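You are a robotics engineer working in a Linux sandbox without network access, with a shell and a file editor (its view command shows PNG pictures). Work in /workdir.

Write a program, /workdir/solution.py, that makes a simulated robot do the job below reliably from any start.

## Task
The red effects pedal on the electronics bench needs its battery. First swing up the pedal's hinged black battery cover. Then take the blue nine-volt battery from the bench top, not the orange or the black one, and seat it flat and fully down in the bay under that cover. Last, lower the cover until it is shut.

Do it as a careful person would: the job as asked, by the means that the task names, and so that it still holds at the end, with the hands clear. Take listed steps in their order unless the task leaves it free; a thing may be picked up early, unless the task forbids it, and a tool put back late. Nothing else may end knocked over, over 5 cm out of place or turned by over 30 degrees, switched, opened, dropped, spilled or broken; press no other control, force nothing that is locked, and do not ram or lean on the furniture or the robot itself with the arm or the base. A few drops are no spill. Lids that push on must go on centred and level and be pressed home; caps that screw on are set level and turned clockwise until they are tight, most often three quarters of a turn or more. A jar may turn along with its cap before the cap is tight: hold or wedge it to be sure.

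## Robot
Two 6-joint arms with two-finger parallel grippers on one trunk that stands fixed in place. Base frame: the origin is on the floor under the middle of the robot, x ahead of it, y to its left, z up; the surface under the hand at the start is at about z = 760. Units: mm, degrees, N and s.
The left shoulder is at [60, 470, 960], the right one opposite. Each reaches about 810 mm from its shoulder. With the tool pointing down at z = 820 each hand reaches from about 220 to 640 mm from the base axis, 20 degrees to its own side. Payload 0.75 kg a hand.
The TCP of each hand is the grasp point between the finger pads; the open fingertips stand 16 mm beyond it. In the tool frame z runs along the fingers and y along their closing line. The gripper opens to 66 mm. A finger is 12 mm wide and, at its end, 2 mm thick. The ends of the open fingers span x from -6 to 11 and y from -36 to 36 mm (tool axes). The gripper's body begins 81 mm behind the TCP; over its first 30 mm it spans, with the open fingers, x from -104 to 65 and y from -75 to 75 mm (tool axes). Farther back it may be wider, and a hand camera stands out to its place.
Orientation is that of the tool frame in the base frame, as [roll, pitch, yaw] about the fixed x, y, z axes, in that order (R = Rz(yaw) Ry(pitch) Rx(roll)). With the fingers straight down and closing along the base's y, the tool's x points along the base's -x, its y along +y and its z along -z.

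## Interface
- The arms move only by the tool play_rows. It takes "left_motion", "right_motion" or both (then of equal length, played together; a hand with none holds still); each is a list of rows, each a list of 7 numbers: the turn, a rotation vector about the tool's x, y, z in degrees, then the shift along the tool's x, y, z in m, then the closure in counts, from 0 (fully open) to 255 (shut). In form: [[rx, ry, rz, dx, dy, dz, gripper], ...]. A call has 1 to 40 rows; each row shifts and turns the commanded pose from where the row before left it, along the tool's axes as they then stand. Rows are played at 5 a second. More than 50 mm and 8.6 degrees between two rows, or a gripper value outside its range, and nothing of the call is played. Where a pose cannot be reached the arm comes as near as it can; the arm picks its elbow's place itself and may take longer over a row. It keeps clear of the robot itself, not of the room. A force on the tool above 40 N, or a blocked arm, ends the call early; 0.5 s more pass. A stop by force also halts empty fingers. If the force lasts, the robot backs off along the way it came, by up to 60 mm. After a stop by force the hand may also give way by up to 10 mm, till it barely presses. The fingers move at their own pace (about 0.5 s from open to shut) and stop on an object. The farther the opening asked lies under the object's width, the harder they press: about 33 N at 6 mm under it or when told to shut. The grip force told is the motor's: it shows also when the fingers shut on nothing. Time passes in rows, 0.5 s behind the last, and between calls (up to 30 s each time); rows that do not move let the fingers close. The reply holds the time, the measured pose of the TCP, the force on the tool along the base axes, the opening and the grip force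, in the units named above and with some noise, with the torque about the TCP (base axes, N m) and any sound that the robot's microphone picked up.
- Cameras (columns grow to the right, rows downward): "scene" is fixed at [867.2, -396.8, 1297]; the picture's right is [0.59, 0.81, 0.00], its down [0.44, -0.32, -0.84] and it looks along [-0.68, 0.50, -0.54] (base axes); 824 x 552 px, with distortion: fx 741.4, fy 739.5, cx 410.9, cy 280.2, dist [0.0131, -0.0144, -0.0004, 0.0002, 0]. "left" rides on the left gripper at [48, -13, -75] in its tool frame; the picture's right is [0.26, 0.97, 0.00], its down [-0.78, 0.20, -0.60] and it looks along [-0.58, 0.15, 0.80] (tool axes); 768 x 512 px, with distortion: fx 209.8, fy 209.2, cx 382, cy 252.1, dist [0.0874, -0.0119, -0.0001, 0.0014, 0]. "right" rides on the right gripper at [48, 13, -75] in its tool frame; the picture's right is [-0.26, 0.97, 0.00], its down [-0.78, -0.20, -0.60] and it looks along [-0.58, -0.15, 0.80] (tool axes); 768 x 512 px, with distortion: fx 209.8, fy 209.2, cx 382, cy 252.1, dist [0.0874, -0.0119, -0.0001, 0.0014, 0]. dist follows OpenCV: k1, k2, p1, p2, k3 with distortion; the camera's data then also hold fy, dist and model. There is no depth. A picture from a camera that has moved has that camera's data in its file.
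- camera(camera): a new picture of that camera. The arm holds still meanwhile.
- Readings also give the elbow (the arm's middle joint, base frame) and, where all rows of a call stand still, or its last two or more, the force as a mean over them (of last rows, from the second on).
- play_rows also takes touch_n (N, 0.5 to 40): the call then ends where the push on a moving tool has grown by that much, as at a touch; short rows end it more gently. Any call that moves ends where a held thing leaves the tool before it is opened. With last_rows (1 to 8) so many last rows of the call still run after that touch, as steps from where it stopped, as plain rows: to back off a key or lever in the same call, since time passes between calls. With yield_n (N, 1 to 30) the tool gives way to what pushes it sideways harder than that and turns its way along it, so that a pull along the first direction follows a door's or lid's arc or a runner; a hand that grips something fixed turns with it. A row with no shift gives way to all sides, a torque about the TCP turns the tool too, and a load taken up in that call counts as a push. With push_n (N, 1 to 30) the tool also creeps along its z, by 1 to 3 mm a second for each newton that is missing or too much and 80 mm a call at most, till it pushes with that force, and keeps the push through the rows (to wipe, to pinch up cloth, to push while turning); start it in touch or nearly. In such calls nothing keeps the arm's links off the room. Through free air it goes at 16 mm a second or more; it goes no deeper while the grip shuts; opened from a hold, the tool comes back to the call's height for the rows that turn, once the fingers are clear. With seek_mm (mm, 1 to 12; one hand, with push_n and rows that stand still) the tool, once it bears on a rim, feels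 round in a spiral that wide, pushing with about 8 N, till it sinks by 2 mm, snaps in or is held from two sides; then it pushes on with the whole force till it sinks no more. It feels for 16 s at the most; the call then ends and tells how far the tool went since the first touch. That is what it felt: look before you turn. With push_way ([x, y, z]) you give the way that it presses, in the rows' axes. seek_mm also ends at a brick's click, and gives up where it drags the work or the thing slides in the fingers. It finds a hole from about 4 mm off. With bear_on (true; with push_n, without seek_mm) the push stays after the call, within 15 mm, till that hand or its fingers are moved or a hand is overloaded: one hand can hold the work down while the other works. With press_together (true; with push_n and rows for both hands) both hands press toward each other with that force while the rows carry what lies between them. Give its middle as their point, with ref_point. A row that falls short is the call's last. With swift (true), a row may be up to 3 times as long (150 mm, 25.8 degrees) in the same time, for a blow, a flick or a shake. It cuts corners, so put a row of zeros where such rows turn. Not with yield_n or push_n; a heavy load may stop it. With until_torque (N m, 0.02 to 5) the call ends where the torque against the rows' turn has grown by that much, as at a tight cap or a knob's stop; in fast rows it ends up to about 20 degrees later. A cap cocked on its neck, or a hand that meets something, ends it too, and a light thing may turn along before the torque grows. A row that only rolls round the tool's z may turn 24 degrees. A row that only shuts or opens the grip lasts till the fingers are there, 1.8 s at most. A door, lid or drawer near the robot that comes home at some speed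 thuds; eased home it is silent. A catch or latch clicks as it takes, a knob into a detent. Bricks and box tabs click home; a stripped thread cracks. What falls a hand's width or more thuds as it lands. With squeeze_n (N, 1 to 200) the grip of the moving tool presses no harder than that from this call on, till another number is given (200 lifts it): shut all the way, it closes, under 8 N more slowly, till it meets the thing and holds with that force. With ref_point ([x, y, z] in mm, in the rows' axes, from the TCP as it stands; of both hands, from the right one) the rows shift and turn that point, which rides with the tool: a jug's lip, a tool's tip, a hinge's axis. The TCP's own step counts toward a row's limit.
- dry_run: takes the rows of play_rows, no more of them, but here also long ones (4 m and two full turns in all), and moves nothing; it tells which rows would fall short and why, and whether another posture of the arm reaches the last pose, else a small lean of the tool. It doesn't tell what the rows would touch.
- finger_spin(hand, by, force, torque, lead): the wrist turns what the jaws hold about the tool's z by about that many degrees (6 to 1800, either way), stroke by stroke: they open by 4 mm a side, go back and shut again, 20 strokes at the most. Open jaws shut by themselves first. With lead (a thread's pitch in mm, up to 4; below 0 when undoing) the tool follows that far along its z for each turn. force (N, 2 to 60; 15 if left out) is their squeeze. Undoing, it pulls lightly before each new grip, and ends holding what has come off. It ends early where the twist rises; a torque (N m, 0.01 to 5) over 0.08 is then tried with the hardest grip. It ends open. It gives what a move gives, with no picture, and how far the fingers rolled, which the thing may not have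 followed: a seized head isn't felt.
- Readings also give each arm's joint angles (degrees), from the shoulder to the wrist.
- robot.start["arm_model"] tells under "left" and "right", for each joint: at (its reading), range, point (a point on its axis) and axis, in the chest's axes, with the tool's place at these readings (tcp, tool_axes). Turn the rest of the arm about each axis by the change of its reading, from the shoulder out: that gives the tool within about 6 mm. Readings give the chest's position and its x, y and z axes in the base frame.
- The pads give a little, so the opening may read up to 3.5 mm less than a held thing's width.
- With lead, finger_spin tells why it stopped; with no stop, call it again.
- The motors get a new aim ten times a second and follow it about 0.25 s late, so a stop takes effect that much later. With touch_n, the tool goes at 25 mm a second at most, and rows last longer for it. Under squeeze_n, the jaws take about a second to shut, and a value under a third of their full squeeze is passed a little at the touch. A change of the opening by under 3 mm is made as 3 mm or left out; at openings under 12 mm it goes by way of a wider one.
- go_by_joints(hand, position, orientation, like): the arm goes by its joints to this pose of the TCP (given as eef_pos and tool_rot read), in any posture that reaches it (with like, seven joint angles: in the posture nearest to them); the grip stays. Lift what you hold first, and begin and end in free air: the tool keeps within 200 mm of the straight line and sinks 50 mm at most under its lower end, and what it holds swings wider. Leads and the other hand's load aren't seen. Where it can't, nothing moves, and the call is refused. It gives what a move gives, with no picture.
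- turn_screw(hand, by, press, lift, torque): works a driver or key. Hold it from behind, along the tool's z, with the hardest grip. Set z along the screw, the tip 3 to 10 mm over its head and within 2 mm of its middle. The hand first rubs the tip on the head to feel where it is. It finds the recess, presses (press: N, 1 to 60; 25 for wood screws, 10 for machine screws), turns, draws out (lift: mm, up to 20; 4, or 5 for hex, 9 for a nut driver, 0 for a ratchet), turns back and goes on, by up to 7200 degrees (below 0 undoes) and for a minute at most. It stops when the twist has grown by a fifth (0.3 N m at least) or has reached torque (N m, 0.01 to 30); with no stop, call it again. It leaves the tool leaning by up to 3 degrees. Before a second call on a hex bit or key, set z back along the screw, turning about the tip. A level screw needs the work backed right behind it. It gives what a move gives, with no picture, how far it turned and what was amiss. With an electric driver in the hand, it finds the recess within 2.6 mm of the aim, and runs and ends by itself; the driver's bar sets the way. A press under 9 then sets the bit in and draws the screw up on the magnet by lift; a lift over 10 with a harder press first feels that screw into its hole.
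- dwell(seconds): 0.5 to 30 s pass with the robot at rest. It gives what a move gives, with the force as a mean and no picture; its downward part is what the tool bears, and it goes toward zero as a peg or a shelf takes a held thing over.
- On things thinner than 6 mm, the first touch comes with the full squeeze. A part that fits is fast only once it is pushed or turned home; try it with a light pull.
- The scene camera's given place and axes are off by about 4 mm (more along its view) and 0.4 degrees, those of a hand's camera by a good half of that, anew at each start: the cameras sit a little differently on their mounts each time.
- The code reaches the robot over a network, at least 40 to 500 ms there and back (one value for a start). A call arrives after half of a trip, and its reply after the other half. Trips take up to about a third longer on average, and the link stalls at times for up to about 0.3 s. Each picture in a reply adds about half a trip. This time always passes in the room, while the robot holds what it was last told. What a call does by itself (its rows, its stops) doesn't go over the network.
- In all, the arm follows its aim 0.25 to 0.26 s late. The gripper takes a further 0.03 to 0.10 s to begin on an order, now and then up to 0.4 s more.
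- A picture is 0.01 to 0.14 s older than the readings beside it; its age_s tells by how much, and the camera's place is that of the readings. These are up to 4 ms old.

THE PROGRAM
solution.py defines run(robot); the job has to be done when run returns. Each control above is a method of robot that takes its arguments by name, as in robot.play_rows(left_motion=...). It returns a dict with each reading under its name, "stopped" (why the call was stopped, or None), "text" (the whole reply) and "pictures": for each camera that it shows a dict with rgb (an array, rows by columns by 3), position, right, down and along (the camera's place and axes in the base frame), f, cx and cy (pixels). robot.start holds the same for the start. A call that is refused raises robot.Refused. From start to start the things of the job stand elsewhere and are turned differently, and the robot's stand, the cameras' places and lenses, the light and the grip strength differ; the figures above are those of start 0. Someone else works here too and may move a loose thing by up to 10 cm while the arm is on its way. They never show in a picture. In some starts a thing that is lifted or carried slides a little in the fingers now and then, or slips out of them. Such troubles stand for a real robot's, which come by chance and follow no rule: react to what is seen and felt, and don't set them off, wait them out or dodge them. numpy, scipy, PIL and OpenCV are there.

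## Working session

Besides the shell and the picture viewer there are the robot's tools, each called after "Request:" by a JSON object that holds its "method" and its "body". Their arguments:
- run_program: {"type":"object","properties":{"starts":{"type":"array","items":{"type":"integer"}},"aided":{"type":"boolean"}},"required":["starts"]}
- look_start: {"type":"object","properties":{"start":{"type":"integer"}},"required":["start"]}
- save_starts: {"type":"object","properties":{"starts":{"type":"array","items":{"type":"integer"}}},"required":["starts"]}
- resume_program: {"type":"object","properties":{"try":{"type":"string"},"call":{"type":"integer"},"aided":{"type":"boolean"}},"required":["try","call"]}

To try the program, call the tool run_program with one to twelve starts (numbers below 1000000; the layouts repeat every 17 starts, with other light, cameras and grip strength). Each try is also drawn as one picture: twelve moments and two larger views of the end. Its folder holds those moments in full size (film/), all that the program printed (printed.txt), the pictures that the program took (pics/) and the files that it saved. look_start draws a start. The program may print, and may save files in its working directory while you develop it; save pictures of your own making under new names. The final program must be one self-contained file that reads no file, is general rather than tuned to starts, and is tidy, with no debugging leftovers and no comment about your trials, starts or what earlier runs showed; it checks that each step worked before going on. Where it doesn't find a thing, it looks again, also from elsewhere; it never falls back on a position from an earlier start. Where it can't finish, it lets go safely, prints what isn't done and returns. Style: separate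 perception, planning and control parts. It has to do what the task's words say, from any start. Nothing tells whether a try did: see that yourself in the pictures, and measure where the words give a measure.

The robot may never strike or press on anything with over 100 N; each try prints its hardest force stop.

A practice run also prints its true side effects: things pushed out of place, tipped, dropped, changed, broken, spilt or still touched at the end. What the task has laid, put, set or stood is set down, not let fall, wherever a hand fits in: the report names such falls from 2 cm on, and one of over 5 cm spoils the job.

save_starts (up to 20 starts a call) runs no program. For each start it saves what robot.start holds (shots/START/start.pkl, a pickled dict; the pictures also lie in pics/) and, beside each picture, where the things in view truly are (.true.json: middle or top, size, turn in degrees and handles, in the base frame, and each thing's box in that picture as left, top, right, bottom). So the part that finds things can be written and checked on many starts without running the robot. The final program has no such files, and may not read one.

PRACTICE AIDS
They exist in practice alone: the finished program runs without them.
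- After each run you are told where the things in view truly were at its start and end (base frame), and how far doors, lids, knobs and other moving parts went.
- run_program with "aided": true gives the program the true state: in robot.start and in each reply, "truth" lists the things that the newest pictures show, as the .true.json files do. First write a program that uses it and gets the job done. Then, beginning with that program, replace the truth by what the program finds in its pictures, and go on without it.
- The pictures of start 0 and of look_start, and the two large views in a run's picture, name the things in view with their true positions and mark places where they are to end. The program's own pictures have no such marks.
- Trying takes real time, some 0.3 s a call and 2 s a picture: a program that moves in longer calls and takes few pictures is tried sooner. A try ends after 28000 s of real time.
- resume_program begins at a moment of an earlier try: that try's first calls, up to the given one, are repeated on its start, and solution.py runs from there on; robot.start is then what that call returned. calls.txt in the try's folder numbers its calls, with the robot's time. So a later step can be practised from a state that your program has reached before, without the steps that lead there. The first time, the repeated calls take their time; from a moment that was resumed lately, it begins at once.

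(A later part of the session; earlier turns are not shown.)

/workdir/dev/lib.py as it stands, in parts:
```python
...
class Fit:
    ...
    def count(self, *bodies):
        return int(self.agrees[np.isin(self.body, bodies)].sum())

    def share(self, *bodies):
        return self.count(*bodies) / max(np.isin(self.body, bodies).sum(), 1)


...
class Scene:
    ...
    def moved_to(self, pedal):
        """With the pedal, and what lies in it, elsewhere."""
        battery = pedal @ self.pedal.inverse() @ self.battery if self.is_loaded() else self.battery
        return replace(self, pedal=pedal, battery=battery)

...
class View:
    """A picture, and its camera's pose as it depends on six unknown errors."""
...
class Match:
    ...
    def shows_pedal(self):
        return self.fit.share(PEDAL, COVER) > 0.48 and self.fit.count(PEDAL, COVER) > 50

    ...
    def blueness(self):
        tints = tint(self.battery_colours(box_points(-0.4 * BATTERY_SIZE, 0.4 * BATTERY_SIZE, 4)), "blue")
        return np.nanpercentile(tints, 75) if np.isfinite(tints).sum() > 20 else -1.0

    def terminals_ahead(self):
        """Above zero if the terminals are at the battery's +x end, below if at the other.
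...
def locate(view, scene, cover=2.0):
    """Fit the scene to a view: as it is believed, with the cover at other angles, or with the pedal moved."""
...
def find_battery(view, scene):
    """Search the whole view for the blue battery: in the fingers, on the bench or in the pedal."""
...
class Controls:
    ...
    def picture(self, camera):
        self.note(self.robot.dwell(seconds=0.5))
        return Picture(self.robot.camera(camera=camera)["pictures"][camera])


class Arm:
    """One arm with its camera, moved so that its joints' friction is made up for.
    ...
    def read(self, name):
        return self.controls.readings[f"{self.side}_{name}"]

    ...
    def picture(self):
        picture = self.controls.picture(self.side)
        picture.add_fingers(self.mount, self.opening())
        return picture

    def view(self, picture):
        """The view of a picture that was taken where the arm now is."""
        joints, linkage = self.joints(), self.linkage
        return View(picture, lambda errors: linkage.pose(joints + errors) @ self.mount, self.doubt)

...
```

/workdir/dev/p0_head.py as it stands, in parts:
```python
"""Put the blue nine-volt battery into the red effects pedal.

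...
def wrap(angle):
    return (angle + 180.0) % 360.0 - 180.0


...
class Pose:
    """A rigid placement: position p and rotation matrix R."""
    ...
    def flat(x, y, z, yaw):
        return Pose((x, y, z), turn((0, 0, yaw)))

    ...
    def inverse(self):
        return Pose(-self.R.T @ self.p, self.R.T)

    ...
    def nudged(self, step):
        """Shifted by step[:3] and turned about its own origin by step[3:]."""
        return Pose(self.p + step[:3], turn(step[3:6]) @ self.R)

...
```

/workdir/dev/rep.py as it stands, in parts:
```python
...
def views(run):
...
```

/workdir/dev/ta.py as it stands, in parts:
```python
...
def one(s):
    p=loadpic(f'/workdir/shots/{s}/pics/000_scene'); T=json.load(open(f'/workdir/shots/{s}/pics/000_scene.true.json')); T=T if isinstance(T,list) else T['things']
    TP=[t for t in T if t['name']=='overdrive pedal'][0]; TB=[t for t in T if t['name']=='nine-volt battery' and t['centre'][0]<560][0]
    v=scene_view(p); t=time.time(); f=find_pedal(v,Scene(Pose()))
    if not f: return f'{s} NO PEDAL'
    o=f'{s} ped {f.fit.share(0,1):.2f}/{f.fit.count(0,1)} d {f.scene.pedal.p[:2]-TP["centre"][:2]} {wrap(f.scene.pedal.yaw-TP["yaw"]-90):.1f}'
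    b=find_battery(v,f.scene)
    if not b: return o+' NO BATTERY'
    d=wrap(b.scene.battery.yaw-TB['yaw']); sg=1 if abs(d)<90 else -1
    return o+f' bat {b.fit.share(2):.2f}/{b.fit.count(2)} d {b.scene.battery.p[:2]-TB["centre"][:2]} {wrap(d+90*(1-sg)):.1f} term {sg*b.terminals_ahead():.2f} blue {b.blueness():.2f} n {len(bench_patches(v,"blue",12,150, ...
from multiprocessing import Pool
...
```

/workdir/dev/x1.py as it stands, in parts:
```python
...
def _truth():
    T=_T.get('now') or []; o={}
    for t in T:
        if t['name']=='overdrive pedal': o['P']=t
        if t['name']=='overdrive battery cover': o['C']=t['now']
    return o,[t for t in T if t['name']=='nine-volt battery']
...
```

```bash
cd /workdir/dev; cat > tb.py <<'E'
exec(open('rep.py').read())
import sys
mode=sys.argv[1]; runs=[os.path.basename(D) for a in sys.argv[2:] for D in sorted(glob.glob(f'/workdir/runs/{a}*'))]
def truth(e):
    T=e['truth'] or []; P=[t for t in T if t['name']=='overdrive pedal']; C=[t['now'] for t in T if t['name']=='overdrive battery cover']
    B=[t for t in T if t['name']=='nine-volt battery' and not (abs(t['yaw']+82)<1.5 and t['centre'][0]>580 and t['centre'][2]<770)]
    return (P and Pose.flat(*P[0]['centre'][:2],760,P[0]['yaw']+90)) or None,(C or [None])[0],(B or [None])[0]
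def tool(f): return f.scene.pedal.inverse()@f.view.camera_at(f.errors)@f.view.picture.mount.inverse()
def fixed(f): return View(f.view.picture,lambda er:f.view.camera_at(f.errors+er),Arm.LATER_DOUBT)
def one(job):
    run,n=job; v,S,e=views(run)[n](); rng=np.random.default_rng(n); TP,TC,TB=truth(e); t=time.time()
    f=locate(v,S,5.); head=f'{run} {n} {e["side"][0]} {f.fit.share(0,1):.2f}/{f.fit.count(0,1)}'
    if mode=='base':
        o=head+f' cov {f.fit.share(1):.2f}/{f.fit.count(1)} {f.scene.cover:.1f} true {TC} {"" if f.shows_pedal() else "UNSEEN"}'
        w=fixed(f) if f.shows_pedal() else v; S2=f.scene if f.shows_pedal() else S
        if not S.held: S2=replace(S2,battery=None)
        b=find_battery(w,S2)
        if b:
            B=b.scene.battery
            if S.held: B=w.camera_at(b.errors)@w.picture.mount.inverse()@B
            B=b.scene.pedal.inverse()@B; o+=f' | bat {b.fit.share(2):.2f}/{b.fit.count(2)} blue {b.blueness():.2f}'
            if TB and TP:
                d=wrap(B.yaw+TP.yaw-TB['yaw']); sg=1 if abs(d)<90 else -1
                o+=f' d {B.p-TP.inverse()(TB["centre"])} {wrap(d+90*(1-sg)):.0f} term {sg*b.terminals_ahead():.2f}'
        elif TB and TP: o+=f' | none, true {TP.inverse()(TB["centre"])}'
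        return o+f' {time.time()-t:.1f}s'
    if not f.shows_pedal(): return head+' unseen'
    ref=tool(f); out=[]
    for k in range(3):
        w,S2=fixed(f),f.scene
        if mode in('arm','both'):
            d=rng.normal(size=6)*Arm.FIRST_DOUBT*1.3; w=View(v.picture,lambda er:v.camera_at(f.errors+d+er),Arm.FIRST_DOUBT)
        if mode in('pedal','both'):
            a=rng.uniform(0,6.3); r=rng.uniform(10,100); S2=S2.moved_to(S2.pedal.nudged(np.array([r*np.cos(a),r*np.sin(a),0,0,0,rng.normal()*8])))
        if mode=='cover': S2=replace(S2,cover=rng.uniform(0,100))
        g=locate(w,S2); d=np.linalg.norm(tool(g).p-ref.p); bad=d>3 or abs(g.scene.cover-f.scene.cover)>4
        out.append(f'{d:.1f}/{g.scene.cover-f.scene.cover:.0f}/{g.fit.share(0,1):.2f}'+(' WRONG' if bad and g.shows_pedal() else ' miss' if bad else ''))
    return head+' : '+' | '.join(out)+f' {time.time()-t:.1f}s'
from multiprocessing import Pool
jobs=[(r,n) for r in runs for n in views(r)]
if mode in('arm','both'): jobs=[(r,n) for r,n in jobs if views(r)[n]()[2]['doubt'][3]>1]
with Pool(2) as P:
    for o in P.imap(one,jobs): print(o,flush=True)
E
export OMP_NUM_THREADS=1; python3 tb.py base 022 023 | sed -e 's/  */ /g'
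```

```text
022_start13 4 l 0.98/219 cov 1.00/92 0.4 true -0.0 | bat 1.00/64 blue 0.33 d [-0.7 1.1 0.5] -0 term 2.02 1.1s
022_start13 8 l 0.86/177 cov 0.93/71 0.3 true -0.0 | bat 0.98/41 blue 0.35 d [-0.6 0.2 0.4] 0 term 2.05 0.6s
022_start13 12 l 0.83/174 cov 0.93/71 -0.2 true -0.0 | none, true [-116. 76. 8.] 3.5s
022_start13 24 l 0.73/216 cov 0.85/62 29.9 true 30.2 | none, true [-114.7 78. 8. ] 3.5s
022_start13 27 l 0.70/150 cov 0.65/42 79.4 true 80.5 | none, true [-114.7 78. 8. ] 1.8s
022_start13 30 l 0.74/126 cov 0.71/50 94.1 true 95.0 | none, true [-114.7 78. 8. ] 1.8s
022_start13 36 l 0.92/347 cov 0.99/110 95.5 true 95.3 | bat 1.00/64 blue 0.34 d [-1. -1.2 0.5] 1 term 2.06 0.6s
022_start13 40 r 0.71/187 cov 0.25/4 58.7 true 95.3 | bat 1.00/64 blue 0.29 d [-0.7 -0.9 0.5] 0 term 1.91 2.2s
022_start13 52 r 0.84/141 cov 0.00/0 95.1 true 95.3 | bat 0.98/63 blue 0.30 d [-1.3 -0.6 0.5] 0 term 1.91 2.1s
022_start13 57 r 0.83/184 cov 0.89/84 96.6 true 95.3 | bat 0.88/51 blue 0.31 d [ 1.7 -1.6 -0.5] -1 term 2.00 2.1s
022_start13 61 r 0.78/193 cov 0.82/53 96.3 true 95.3 | bat 0.98/61 blue 0.31 d [ 0.6 -0.5 -0.9] 0 term 2.12 2.0s
022_start13 71 r 0.87/284 cov 0.88/98 96.4 true 95.3 | bat 1.00/43 blue 0.28 d [-3.6 0.3 3.1] -1 term 0.83 4.2s
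022_start13 73 r 0.86/282 cov 0.88/98 96.4 true 95.3 | bat 1.00/42 blue 0.27 d [-3.3 0.3 2.9] -2 term 0.80 4.2s
022_start13 76 r 0.84/269 cov 0.85/66 95.2 true 95.3 | bat 0.97/33 blue 0.17 d [ 0. -4.1 4.4] 1 term 0.67 2.3s
022_start13 90 r 0.99/257 cov 1.00/83 2.8 true 3.1 | none, true [-42. 1. 26.] 2.8s
022_start5 4 l 0.98/244 cov 0.98/92 0.1 true -0.0 | bat 1.00/64 blue 0.33 d [-0.6 0.3 0.5] 0 term 1.84 1.1s
022_start5 8 l 0.90/182 cov 0.94/62 0.7 true -0.0 | bat 0.77/49 blue 0.25 d [-0.9 -1.6 0.5] 0 term 1.47 1.4s
022_start5 12 l 0.75/155 cov 0.65/47 0.8 true -0.0 | bat 0.77/47 blue 0.22 d [-1.1 -2. 0.5] 1 term 1.30 2.5s
022_start5 24 l 0.82/253 cov 0.89/56 23.7 true 23.4 | bat 0.78/29 blue 0.31 d [-0.6 1.7 0.5] -1 term 1.76 2.6s
022_start5 27 l 0.72/170 cov 0.62/37 76.7 true 78.2 | none, true [-110.5 25.8 8. ] 1.4s
022_start5 30 l 0.73/133 cov 0.76/50 94.5 true 95.7 | bat 0.77/23 blue 0.06 d [ 253.5 -460.4 0.5] 6 term -0.00 2.7s
022_start5 36 l 0.93/347 cov 0.89/99 96.3 true 96.1 | bat 1.00/64 blue 0.32 d [-0.7 -0. 0.5] 0 term 1.81 1.1s
022_start5 40 r 0.93/309 cov 0.91/83 96.5 true 96.1 | bat 1.00/64 blue 0.30 d [-0.6 0. 0.5] 0 term 1.78 1.1s
022_start5 44 r 0.87/211 cov 0.97/90 96.7 true 96.1 | bat 1.00/61 blue 0.26 d [-0.5 0. 0.5] 0 term 1.60 1.1s
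022_start5 49 r 0.97/158 cov 0.99/102 97.5 true 96.1 | bat 0.97/56 blue 0.24 d [1.5 0.4 0.6] 0 term 1.26 0.3s
022_start5 53 r 0.81/208 cov 0.70/49 97.3 true 96.1 | bat 0.98/62 blue 0.23 d [ 0.7 -0.4 -1.2] -0 term 1.35 1.6s
022_start5 67 r 0.94/308 cov 0.93/103 96.1 true 96.1 | bat 1.00/41 blue 0.24 d [-1.1 0.6 1.2] -1 term 1.04 4.1s
022_start5 69 r 0.93/306 cov 0.93/103 96.0 true 96.1 | bat 1.00/40 blue 0.24 d [-1.3 0.6 1.2] -1 term 1.05 4.3s
022_start5 73 l 0.77/244 cov 0.70/59 95.6 true 96.1 | bat 1.00/51 blue 0.32 d [-0.6 1. 0.4] -0 term 1.63 5.0s
022_start5 86 l 0.99/247 cov 1.00/92 0.3 true -0.0 | none, true [-43.2 -1. 26. ] 6.5s
023_start13 4 l 0.98/219 cov 1.00/93 0.4 true -0.0 | bat 1.00/64 blue 0.33 d [-0.6 1.2 0.5] -0 term 2.02 1.1s
023_start13 8 l 0.89/188 cov 0.95/72 0.2 true -0.0 | bat 0.93/38 blue 0.35 d [-0.1 1.3 0.4] 0 term 2.13 0.6s
023_start13 12 l 0.74/165 cov 0.94/65 -0.1 true -0.0 | none, true [-116. 76. 8.] 3.4s
023_start13 24 l 0.77/208 cov 0.98/51 28.1 true 28.6 | none, true [-113.2 81. 8. ] 1.9s
023_start13 27 l 0.72/156 cov 0.74/48 80.8 true 81.9 | none, true [-111.7 85. 8. ] 1.8s
023_start13 30 l 0.76/120 cov 0.71/45 96.6 true 97.8 | none, true [-111.7 85. 8. ] 1.8s
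023_start13 35 l 0.93/420 cov 0.91/90 97.9 true 98.1 | bat 1.00/64 blue 0.34 d [-0.9 -0.6 0.5] 0 term 2.09 0.6s
023_start13 39 r 0.78/201 cov 1.00/6 97.1 true 98.1 | bat 1.00/64 blue 0.29 d [-0.8 -0.1 0.5] 0 term 1.80 2.3s
023_start13 47 r 0.86/142 cov 0.00/0 97.6 true 98.1 | bat 1.00/64 blue 0.31 d [-1.2 0.2 0.5] -0 term 1.92 0.6s
023_start13 53 r 0.90/179 cov 0.93/87 98.6 true 98.1 | bat 1.00/61 blue 0.30 d [ 0.6 -0.1 -1.1] -1 term 2.05 0.6s
023_start13 57 r 0.81/206 cov 0.82/55 98.8 true 98.1 | bat 1.00/62 blue 0.31 d [ 0.2 -0.3 -1.1] -1 term 2.13 2.1s
023_start13 67 r 0.90/296 cov 0.89/99 98.2 true 98.1 | bat 1.00/44 blue 0.28 d [-2.8 -0.9 2.5] -1 term 0.93 5.8s
023_start13 69 r 0.90/295 cov 0.89/99 98.0 true 98.1 | bat 1.00/43 blue 0.28 d [-2.4 -0.9 2.2] -1 term 0.92 4.2s
023_start13 73 r 0.80/258 cov 0.90/75 97.6 true 98.1 | bat 0.83/39 blue 0.13 d [ -1.5 -14.2 8.7] -2 term 0.09 4.1s
023_start13 89 r 0.98/245 cov 1.00/92 -0.3 true -0.0 | none, true [-43.9 2.3 26. ] 3.3s
023_start2 4 l 0.94/235 cov 0.98/91 -0.5 true -0.0 | none, true [-139. 189. 8.] 0.2s
023_start2 8 l 0.85/161 cov 0.92/58 0.6 true -0.0 | none, true [-139. 189. 8.] 0.2s
023_start2 12 l 0.77/153 cov 0.93/64 -0.1 true -0.0 | none, true [-139. 189. 8.] 2.0s
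023_start2 25 l 0.74/199 cov 0.96/51 27.1 true 27.4 | none, true [-129.7 200.1 8. ] 2.0s
023_start2 28 l 0.57/121 cov 0.66/42 79.2 true 80.7 | none, true [-126.1 204.3 8. ] 1.8s
023_start2 31 l 0.64/107 cov 0.64/44 95.1 true 96.4 | none, true [-126.1 204.3 8. ] 1.7s
023_start2 37 l 0.94/431 cov 0.88/90 97.2 true 97.6 | bat 0.85/29 blue 0.18 d [-1.5 -0.2 0.5] 1 term 0.00 0.9s
023_start2 41 r 0.00/0 cov 0.00/0 96.6 true 97.6 UNSEEN | bat 0.98/63 blue 0.26 d [12.5 3. 0.5] -4 term 1.48 1.3s
023_start2 47 r 0.00/0 cov 0.00/0 96.6 true 97.6 UNSEEN | bat 0.98/59 blue 0.22 d [14.2 -0.3 0.5] -4 term 1.15 1.3s
023_start2 63 r 0.00/0 cov 0.00/0 96.6 true 97.6 UNSEEN | bat 1.00/64 blue 0.25 d [13.9 2.3 0.5] -4 term 1.51 1.2s
023_start2 74 r 0.00/0 cov 0.00/0 96.6 true 97.6 UNSEEN | bat 1.00/56 blue 0.20 d [15.4 -0.1 0.5] -3 term 1.15 1.1s
023_start2 81 l 0.88/165 cov 0.83/15 98.4 true 97.6 | bat 0.93/39 blue 0.31 d [-2.6 2. 0.5] 0 term 2.30 0.4s
023_start2 89 l 0.83/121 cov 0.67/14 99.0 true 97.6 | bat 1.00/64 blue 0.27 d [-3.5 3.9 0.4] 0 term 2.39 1.6s
023_start6 4 l 0.97/249 cov 1.00/82 0.3 true -0.0 | bat 1.00/64 blue 0.32 d [-0.5 1.2 0.5] -0 term 2.13 0.8s
023_start6 8 l 0.79/155 cov 0.90/53 1.0 true -0.0 | bat 1.00/37 blue 0.33 d [-0.6 0.7 0.5] -1 term 1.92 3.4s
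023_start6 11 l 0.78/180 cov 0.88/69 -0.0 true -0.0 | none, true [-124. 78. 8.] 2.6s
023_start6 24 l 0.79/225 cov 0.83/59 30.7 true 30.6 | none, true [-123.6 81.2 8. ] 1.7s
023_start6 27 l 0.68/125 cov 0.68/43 79.2 true 79.8 | none, true [-123.6 81.2 8. ] 1.4s
023_start6 30 l 0.63/94 cov 0.66/42 95.0 true 95.0 | none, true [-123.6 81.2 8. ] 1.4s
023_start6 36 l 0.88/329 cov 0.88/98 96.0 true 95.6 | bat 1.00/64 blue 0.31 d [0.3 1.1 0.5] -1 term 2.06 0.8s
023_start6 40 r 0.79/215 cov 0.92/11 98.6 true 95.6 | bat 1.00/64 blue 0.25 d [1.8 2. 0.5] -1 term 1.78 3.6s
023_start6 46 r 0.87/172 cov 0.00/0 95.9 true 95.6 | bat 1.00/64 blue 0.28 d [0.1 1.9 0.5] -1 term 1.95 0.7s
023_start6 52 r 0.85/165 cov 0.93/52 94.3 true 95.6 | bat 1.00/64 blue 0.30 d [-0.1 -1.7 -2. ] -0 term 2.40 0.4s
023_start6 60 r 0.96/253 cov 0.86/25 94.0 true 95.6 | bat 0.95/61 blue 0.28 d [0.2 2.8 0.5] -1 term 2.00 0.5s
023_start6 65 r 0.96/171 cov 1.00/9 95.0 true 95.6 | bat 0.98/63 blue 0.27 d [-0.2 2.8 0.5] -1 term 1.92 0.5s
023_start6 71 r 0.91/197 cov 0.88/83 95.9 true 95.6 | bat 0.97/62 blue 0.26 d [ 2.3 0.3 -1.3] -1 term 1.98 0.5s
023_start6 75 r 0.81/207 cov 0.83/57 96.1 true 95.6 | bat 0.98/63 blue 0.26 d [ 0.8 0.5 -1.4] -1 term 1.91 1.9s
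023_start6 84 r 0.86/281 cov 0.86/96 96.2 true 95.6 | bat 1.00/41 blue 0.24 d [-3.3 0.2 2.8] -2 term 0.78 3.8s
023_start6 86 r 0.85/277 cov 0.86/96 96.3 true 95.6 | bat 0.98/46 blue 0.23 d [-1. -0.4 4.2] -6 term -0.25 3.8s
023_start6 90 r 0.64/178 cov 0.75/58 97.4 true 95.6 | bat 0.72/28 blue 0.09 d [-2.1 -4.2 3.8] -9 term 0.14 5.2s
023_start6 103 r 0.98/258 cov 1.00/93 -0.3 true -0.0 | none, true [-43. -0.2 26. ] 3.6s
023_start9 4 r 0.97/243 cov 1.00/93 0.3 true -0.0 | bat 0.96/52 blue 0.31 d [-1. 0.5 0.5] 0 term 1.74 0.6s
023_start9 8 r 0.73/160 cov 0.97/76 1.5 true -0.0 | bat 1.00/28 blue 0.15 d [-3.2 2.9 0.5] -1 term 0.00 5.1s
023_start9 11 r 0.61/125 cov 0.82/61 -0.3 true -0.0 | none, true [-179. 58. 8.] 1.7s
023_start9 23 r 0.57/149 cov 0.94/44 25.5 true 25.5 | bat 0.78/32 blue 0.11 d [-0.6 -4.5 0.5] -0 term 0.82 3.3s
023_start9 26 r 0.65/135 cov 0.65/41 77.4 true 78.5 | none, true [-182.7 46.5 8. ] 1.7s
023_start9 29 r 0.68/104 cov 0.67/42 95.1 true 95.2 | none, true [-182.7 46.5 8. ] 1.7s
023_start9 34 r 0.90/333 cov 0.88/93 96.3 true 95.6 | none, true [-182.7 46.5 8. ] 4.6s
023_start9 38 l 0.91/303 cov 1.00/89 95.3 true 95.6 | bat 1.00/27 blue 0.27 d [-0.8 -1.4 0.5] -0 term 0.00 3.2s
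023_start9 46 l 0.86/207 cov 0.87/73 95.5 true 95.6 | bat 1.00/33 blue 0.31 d [-1.2 -2.3 0.5] 0 term 0.00 1.7s
023_start9 53 l 0.91/294 cov 1.00/80 95.7 true 95.6 | bat 1.00/32 blue 0.25 d [-0.8 -1. 0.5] -0 term 0.00 3.1s
023_start9 60 l 0.90/216 cov 0.86/65 95.3 true 95.6 | bat 1.00/37 blue 0.27 d [-0.9 -1.8 0.5] -0 term 0.00 1.7s
023_start9 66 l 0.90/295 cov 1.00/81 95.4 true 95.6 | bat 1.00/34 blue 0.25 d [-0.7 -1.2 0.5] -0 term 0.00 3.2s
023_start9 71 l 0.94/233 cov 0.86/69 95.4 true 95.6 | bat 1.00/37 blue 0.27 d [-1. -1.9 0.5] 0 term 0.00 1.6s
```

```bash
cd /workdir/dev; export OMP_NUM_THREADS=1; python3 tb.py arm 016_start[0-9][0-9] 016_start[0458] 014_start[26] 022 023 | sed -e 's/  */ /g'; echo; python3 tb.py both 016_start[0-9][0-9] 016_start[04] 023 | sed -e 's/  */ /g'
```

```text
016_start16 4 r 0.98/238 : 0.8/-0/0.98 | 0.1/0/0.98 | 0.6/0/0.98 1.5s
016_start16 8 l 0.96/250 : 0.1/0/0.96 | 0.6/-0/0.96 | 1.3/-0/0.96 1.9s
016_start19 4 r 0.98/244 : 0.5/-0/0.98 | 1.3/-0/0.98 | 0.8/0/0.98 1.5s
016_start19 8 l 0.98/245 : 0.8/0/0.99 | 0.9/0/0.99 | 0.3/-0/0.98 1.6s
016_start30 4 l 0.99/219 : 0.2/-0/0.99 | 1.2/-0/0.99 | 1.0/-0/0.99 1.6s
016_start30 8 r 0.99/230 : 0.9/0/0.99 | 1.5/0/0.99 | 0.9/0/0.99 2.0s
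016_start0 4 r 0.97/238 : 0.6/-0/0.98 | 0.3/-0/0.99 | 0.4/0/0.99 1.9s
016_start0 8 l 0.99/247 : 0.7/0/0.99 | 0.7/0/0.99 | 0.5/-0/0.99 1.9s
016_start4 4 l 0.99/257 : 0.3/-0/0.99 | 0.3/-0/1.00 | 0.9/-0/1.00 1.9s
016_start4 8 r 0.99/220 : 0.5/0/0.99 | 0.6/0/0.99 | 0.6/-0/0.99 2.1s
016_start5 4 r 0.99/245 : 0.3/-0/0.99 | 0.2/0/0.99 | 0.3/0/0.99 1.7s
016_start5 8 l 0.99/247 : 0.7/0/0.99 | 0.6/0/0.99 | 0.3/-0/0.99 1.5s
016_start8 4 l 0.99/246 : 0.1/0/0.99 | 0.3/0/0.99 | 0.5/0/0.99 1.6s
016_start8 8 r 0.96/239 : 1.5/0/0.96 | 0.6/0/0.96 | 1.0/-0/0.96 1.6s
014_start2 4 r 0.98/246 : 0.8/-0/0.99 | 1.4/-0/0.99 | 1.0/-0/0.99 1.5s
014_start2 8 l 0.96/239 : 0.9/0/0.96 | 0.7/0/0.96 | 0.4/-0/0.95 1.5s
014_start6 4 r 0.98/256 : 2.6/-0/0.98 | 1.7/-0/0.98 | 1.7/0/0.98 1.5s
014_start6 8 l 0.97/253 : 0.7/0/0.97 | 0.2/0/0.97 | 0.7/-0/0.98 1.6s
022_start13 4 l 0.98/219 : 0.2/-0/0.99 | 0.8/-0/0.99 | 0.9/-0/0.98 1.9s
022_start13 40 r 0.71/187 : 0.8/31/0.75 WRONG | 1.0/33/0.75 WRONG | 0.8/33/0.75 WRONG 7.3s
022_start5 4 l 0.98/244 : 1.0/-0/0.97 | 0.3/0/0.98 | 0.8/0/0.98 1.3s
022_start5 40 r 0.93/309 : 0.4/0/0.92 | 0.6/0/0.93 | 0.4/0/0.93 1.3s
023_start13 4 l 0.98/219 : 0.2/-0/0.98 | 0.9/-0/0.98 | 0.9/-0/0.98 2.2s
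023_start13 39 r 0.78/201 : 0.5/-0/0.78 | 1.2/-36/0.74 WRONG | 1.2/-0/0.78 9.7s
023_start2 4 l 0.94/235 : 0.9/0/0.94 | 0.4/0/0.95 | 1.0/0/0.94 1.6s
023_start2 41 r 0.00/0 unseen
023_start2 47 r 0.00/0 unseen
023_start2 63 r 0.00/0 unseen
023_start2 74 r 0.00/0 unseen
023_start6 4 l 0.97/249 : 0.6/-0/0.98 | 0.5/-0/0.98 | 0.8/-0/0.98 1.6s
023_start6 40 r 0.79/215 : 1.2/-2/0.81 | 0.9/1/0.78 | 0.8/0/0.79 9.2s
023_start9 4 r 0.97/243 : 1.3/-0/0.97 | 1.2/-0/0.97 | 1.2/-0/0.97 1.3s
023_start9 38 l 0.91/303 : 0.4/0/0.90 | 1.2/1/0.89 | 0.7/-0/0.92 1.7s

016_start16 4 r 0.98/238 : 3.1/0/0.96 WRONG | 1.6/1/0.96 | 6.2/2/0.87 WRONG 1.6s
016_start16 8 l 0.96/250 : 2.2/1/0.95 | 0.6/0/0.96 | 1.7/-1/0.96 1.9s
016_start19 4 r 0.98/244 : 1.4/-0/0.98 | 1.4/0/0.98 | 5.6/2/0.90 WRONG 1.5s
016_start19 8 l 0.98/245 : 17.4/4/0.64 WRONG | 1.9/1/0.99 | 1.4/-0/0.97 4.0s
016_start30 4 l 0.99/219 : 2.6/-1/0.99 | 0.7/-0/0.94 | 13.0/4/0.83 WRONG 4.1s
016_start30 8 r 0.99/230 : 2.7/1/0.99 | 3.4/1/0.98 WRONG | 3.1/-1/0.92 WRONG 3.4s
016_start0 4 r 0.97/238 : 2.5/0/0.98 | 1.0/0/0.99 | 4.8/2/0.85 WRONG 2.9s
016_start0 8 l 0.99/247 : 2.6/1/0.99 | 1.4/0/0.99 | 2.0/-1/0.98 1.7s
016_start4 4 l 0.99/257 : 1.0/-0/0.99 | 0.6/-0/0.92 | 2.6/1/0.91 2.8s
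016_start4 8 r 0.99/220 : 2.4/1/0.95 | 5.8/1/0.86 WRONG | 2.3/-1/0.99 1.6s
023_start13 4 l 0.98/219 : 2.5/-1/0.99 | 0.7/-0/0.93 | 10.1/3/0.88 WRONG 3.2s
023_start13 39 r 0.78/201 : 9.2/-24/0.46 miss | 8.3/5/0.65 WRONG | 93.9/0/0.39 miss 4.8s
023_start2 4 l 0.94/235 : 3.3/-1/0.89 WRONG | 1.1/0/0.95 | 4.6/1/0.89 WRONG 2.7s
023_start2 41 r 0.00/0 unseen
023_start2 47 r 0.00/0 unseen
023_start2 63 r 0.00/0 unseen
023_start2 74 r 0.00/0 unseen
023_start6 4 l 0.97/249 : 2.5/-1/0.98 | 0.6/-0/0.88 | 4.9/1/0.91 WRONG 3.4s
023_start6 40 r 0.79/215 : 20.9/0/0.28 miss | 81.6/0/0.08 miss | 1.1/-0/0.80 10.3s
023_start9 4 r 0.97/243 : 2.9/-0/0.97 | 1.7/1/0.84 | 0.5/0/0.98 3.8s
023_start9 38 l 0.91/303 : 0.8/1/0.86 | 0.6/-0/0.91 | 2.7/-1/0.92 4.1s
```

```bash
cd /workdir/dev; export OMP_NUM_THREADS=1; python3 tb.py pedal 022_start5 023_start6 | sed -e 's/  */ /g'; echo; python3 tb.py cover 023_start13 023_start9 | sed -e 's/  */ /g' | head -24
```

```text
022_start5 4 l 0.98/244 : 0.2/0/0.99 | 0.1/0/0.99 | 2.3/-1/0.95 4.6s
022_start5 8 l 0.90/182 : 0.2/0/0.89 | 0.2/0/0.88 | 2.1/-0/0.84 7.1s
022_start5 12 l 0.75/155 : 90.2/1/0.38 miss | 33.2/1/0.33 miss | 0.3/-0/0.74 5.5s
022_start5 24 l 0.82/253 : 41.3/2/0.16 miss | 40.6/-27/0.39 miss | 14.1/-2/0.31 miss 5.4s
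022_start5 27 l 0.72/170 : 21.5/3/0.27 miss | 93.9/-0/0.13 miss | 20.1/-10/0.24 miss 5.4s
022_start5 30 l 0.73/133 : 48.0/0/0.31 miss | 85.8/-1/0.23 miss | 21.6/1/0.39 miss 6.3s
022_start5 36 l 0.93/347 : 4.9/-0/0.91 WRONG | 0.2/-0/0.84 | 0.2/0/0.83 8.2s
022_start5 40 r 0.93/309 : 55.5/-0/0.09 miss | 67.2/0/0.31 miss | 25.7/-38/0.25 miss 5.5s
022_start5 44 r 0.87/211 : 3.2/-8/0.76 WRONG | 1.1/-2/0.85 | 28.1/18/0.35 miss 4.4s
022_start5 49 r 0.97/158 : 63.2/0/0.08 miss | 52.6/-60/0.21 miss | 104.5/-1/0.40 miss 5.4s
022_start5 53 r 0.81/208 : 0.0/-0/0.81 | 0.3/-1/0.82 | 0.0/-0/0.81 11.0s
022_start5 67 r 0.94/308 : 1.2/0/0.95 | 0.1/-0/0.94 | 7.5/0/0.86 WRONG 3.6s
022_start5 69 r 0.93/306 : 0.1/-0/0.93 | 0.1/-0/0.93 | 0.1/0/0.93 6.9s
022_start5 73 l 0.77/244 : 0.4/-0/0.78 | 3.7/-2/0.78 WRONG | 5.0/-2/0.75 WRONG 15.4s
022_start5 86 l 0.99/247 : 2.5/0/0.97 | 0.1/-0/0.99 | 1.5/-0/0.98 3.3s
023_start6 4 l 0.97/249 : 0.2/-0/0.98 | 0.2/-0/0.98 | 2.5/-1/0.98 5.4s
023_start6 8 l 0.79/155 : 0.7/-1/0.91 | 0.7/-1/0.91 | 0.7/-1/0.91 9.9s
023_start6 11 l 0.78/180 : 1.4/37/0.42 miss | 24.2/-1/0.33 miss | 2.7/0/0.73 7.0s
023_start6 24 l 0.79/225 : 44.2/2/0.17 miss | 37.9/-29/0.28 miss | 13.1/0/0.28 miss 7.2s
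023_start6 27 l 0.68/125 : 18.1/-74/0.29 miss | 93.8/0/0.08 miss | 10.9/-4/0.25 miss 5.1s
023_start6 30 l 0.63/94 : 48.6/0/0.31 miss | 86.6/-0/0.26 miss | 27.9/20/0.29 miss 5.4s
023_start6 36 l 0.88/329 : 5.1/-0/0.83 WRONG | 0.7/0/0.88 | 0.7/0/0.88 5.0s
023_start6 40 r 0.79/215 : 0.6/0/0.79 | 0.6/0/0.79 | 0.6/0/0.79 13.5s
023_start6 46 r 0.87/172 : 14.1/-11/0.41 miss | 65.0/0/0.04 miss | 83.2/0/0.03 miss 3.2s
023_start6 52 r 0.85/165 : 47.2/1/0.28 miss | 56.6/-92/0.28 miss | 10.4/3/0.74 WRONG 5.1s
023_start6 60 r 0.96/253 : 1.2/0/0.95 | 0.5/-0/0.95 | 0.5/-0/0.95 4.8s
023_start6 65 r 0.96/171 : 47.8/-10/0.17 miss | 34.6/0/0.31 miss | 20.9/-50/0.29 miss 5.2s
023_start6 71 r 0.91/197 : 53.7/-0/0.13 miss | 4.3/2/0.84 WRONG | 38.4/0/0.38 miss 5.2s
023_start6 75 r 0.81/207 : 0.1/0/0.81 | 0.1/0/0.81 | 0.1/0/0.81 11.4s
023_start6 84 r 0.86/281 : 0.8/0/0.86 | 0.8/0/0.87 | 0.8/0/0.87 6.1s
023_start6 86 r 0.85/277 : 3.5/-1/0.85 WRONG | 0.3/0/0.85 | 1.8/0/0.85 4.6s
023_start6 90 r 0.64/178 : 1.1/-0/0.66 | 62.5/31/0.20 miss | 78.8/0/0.20 miss 12.7s
023_start6 103 r 0.98/258 : 1.5/-0/0.97 | 0.3/-0/0.99 | 0.3/-0/0.99 4.5s

023_start13 4 l 0.98/219 : 0.3/-0/0.98 | 0.3/-0/0.98 | 0.3/-0/0.98 2.8s
023_start13 8 l 0.89/188 : 0.2/-0/0.89 | 0.2/-0/0.89 | 0.2/-0/0.89 2.4s
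023_start13 12 l 0.74/165 : 0.3/0/0.84 | 0.3/0/0.84 | 0.3/0/0.84 5.4s
023_start13 24 l 0.77/208 : 0.7/-0/0.74 | 0.7/-0/0.74 | 0.7/-0/0.74 5.6s
023_start13 27 l 0.72/156 : 1.4/-8/0.57 WRONG | 3.1/-37/0.34 miss | 3.1/-37/0.34 miss 6.2s
023_start13 30 l 0.76/120 : 2.5/-74/0.37 miss | 0.4/-55/0.36 miss | 2.4/-87/0.42 miss 6.4s
023_start13 35 l 0.93/420 : 0.5/0/0.92 | 0.5/0/0.92 | 0.3/-1/0.93 2.0s
023_start13 39 r 0.78/201 : 0.5/-2/0.77 | 0.5/-2/0.77 | 0.5/-2/0.77 9.9s
023_start13 47 r 0.86/142 : 0.3/-23/0.87 WRONG | 0.3/-22/0.87 WRONG | 0.3/-51/0.87 WRONG 0.6s
023_start13 53 r 0.90/179 : 0.4/-1/0.91 | 0.4/-1/0.91 | 0.4/-1/0.91 2.4s
023_start13 57 r 0.81/206 : 0.2/-27/0.71 WRONG | 0.2/-52/0.69 WRONG | 0.2/-14/0.77 WRONG 5.6s
023_start13 67 r 0.90/296 : 0.2/-1/0.90 | 0.2/-1/0.90 | 0.2/-1/0.90 2.9s
023_start13 69 r 0.90/295 : 0.1/-1/0.90 | 0.1/-1/0.90 | 0.9/-7/0.85 WRONG 2.2s
023_start13 73 r 0.80/258 : 0.4/-0/0.79 | 0.4/-0/0.79 | 0.4/-0/0.79 11.4s
023_start13 89 r 0.98/245 : 0.3/0/0.98 | 0.3/0/0.98 | 0.3/0/0.98 3.0s
023_start9 4 r 0.97/243 : 0.2/-0/0.97 | 0.2/-0/0.97 | 0.2/-0/0.97 2.6s
023_start9 8 r 0.73/160 : 0.2/-0/0.72 | 0.2/-0/0.72 | 0.2/-0/0.72 12.3s
023_start9 11 r 0.61/125 : 0.8/-0/0.60 | 0.8/-0/0.60 | 0.8/-0/0.60 5.8s
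023_start9 23 r 0.57/149 : 1.4/43/0.36 miss | 1.3/41/0.36 miss | 0.6/-13/0.48 miss 6.5s
023_start9 26 r 0.65/135 : 0.6/1/0.61 | 0.6/1/0.61 | 0.6/1/0.61 6.1s
023_start9 29 r 0.68/104 : 3.4/-93/0.56 miss | 1.2/-44/0.34 miss | 2.9/-43/0.32 miss 5.6s
023_start9 34 r 0.90/333 : 0.3/-0/0.90 | 0.9/-4/0.86 WRONG | 0.3/-0/0.90 2.0s
023_start9 38 l 0.91/303 : 0.1/-0/0.91 | 0.1/-0/0.91 | 0.1/-0/0.91 2.6s
023_start9 46 l 0.86/207 : 0.2/-2/0.86 | 0.2/-1/0.86 | 0.2/-1/0.86 1.9s
```

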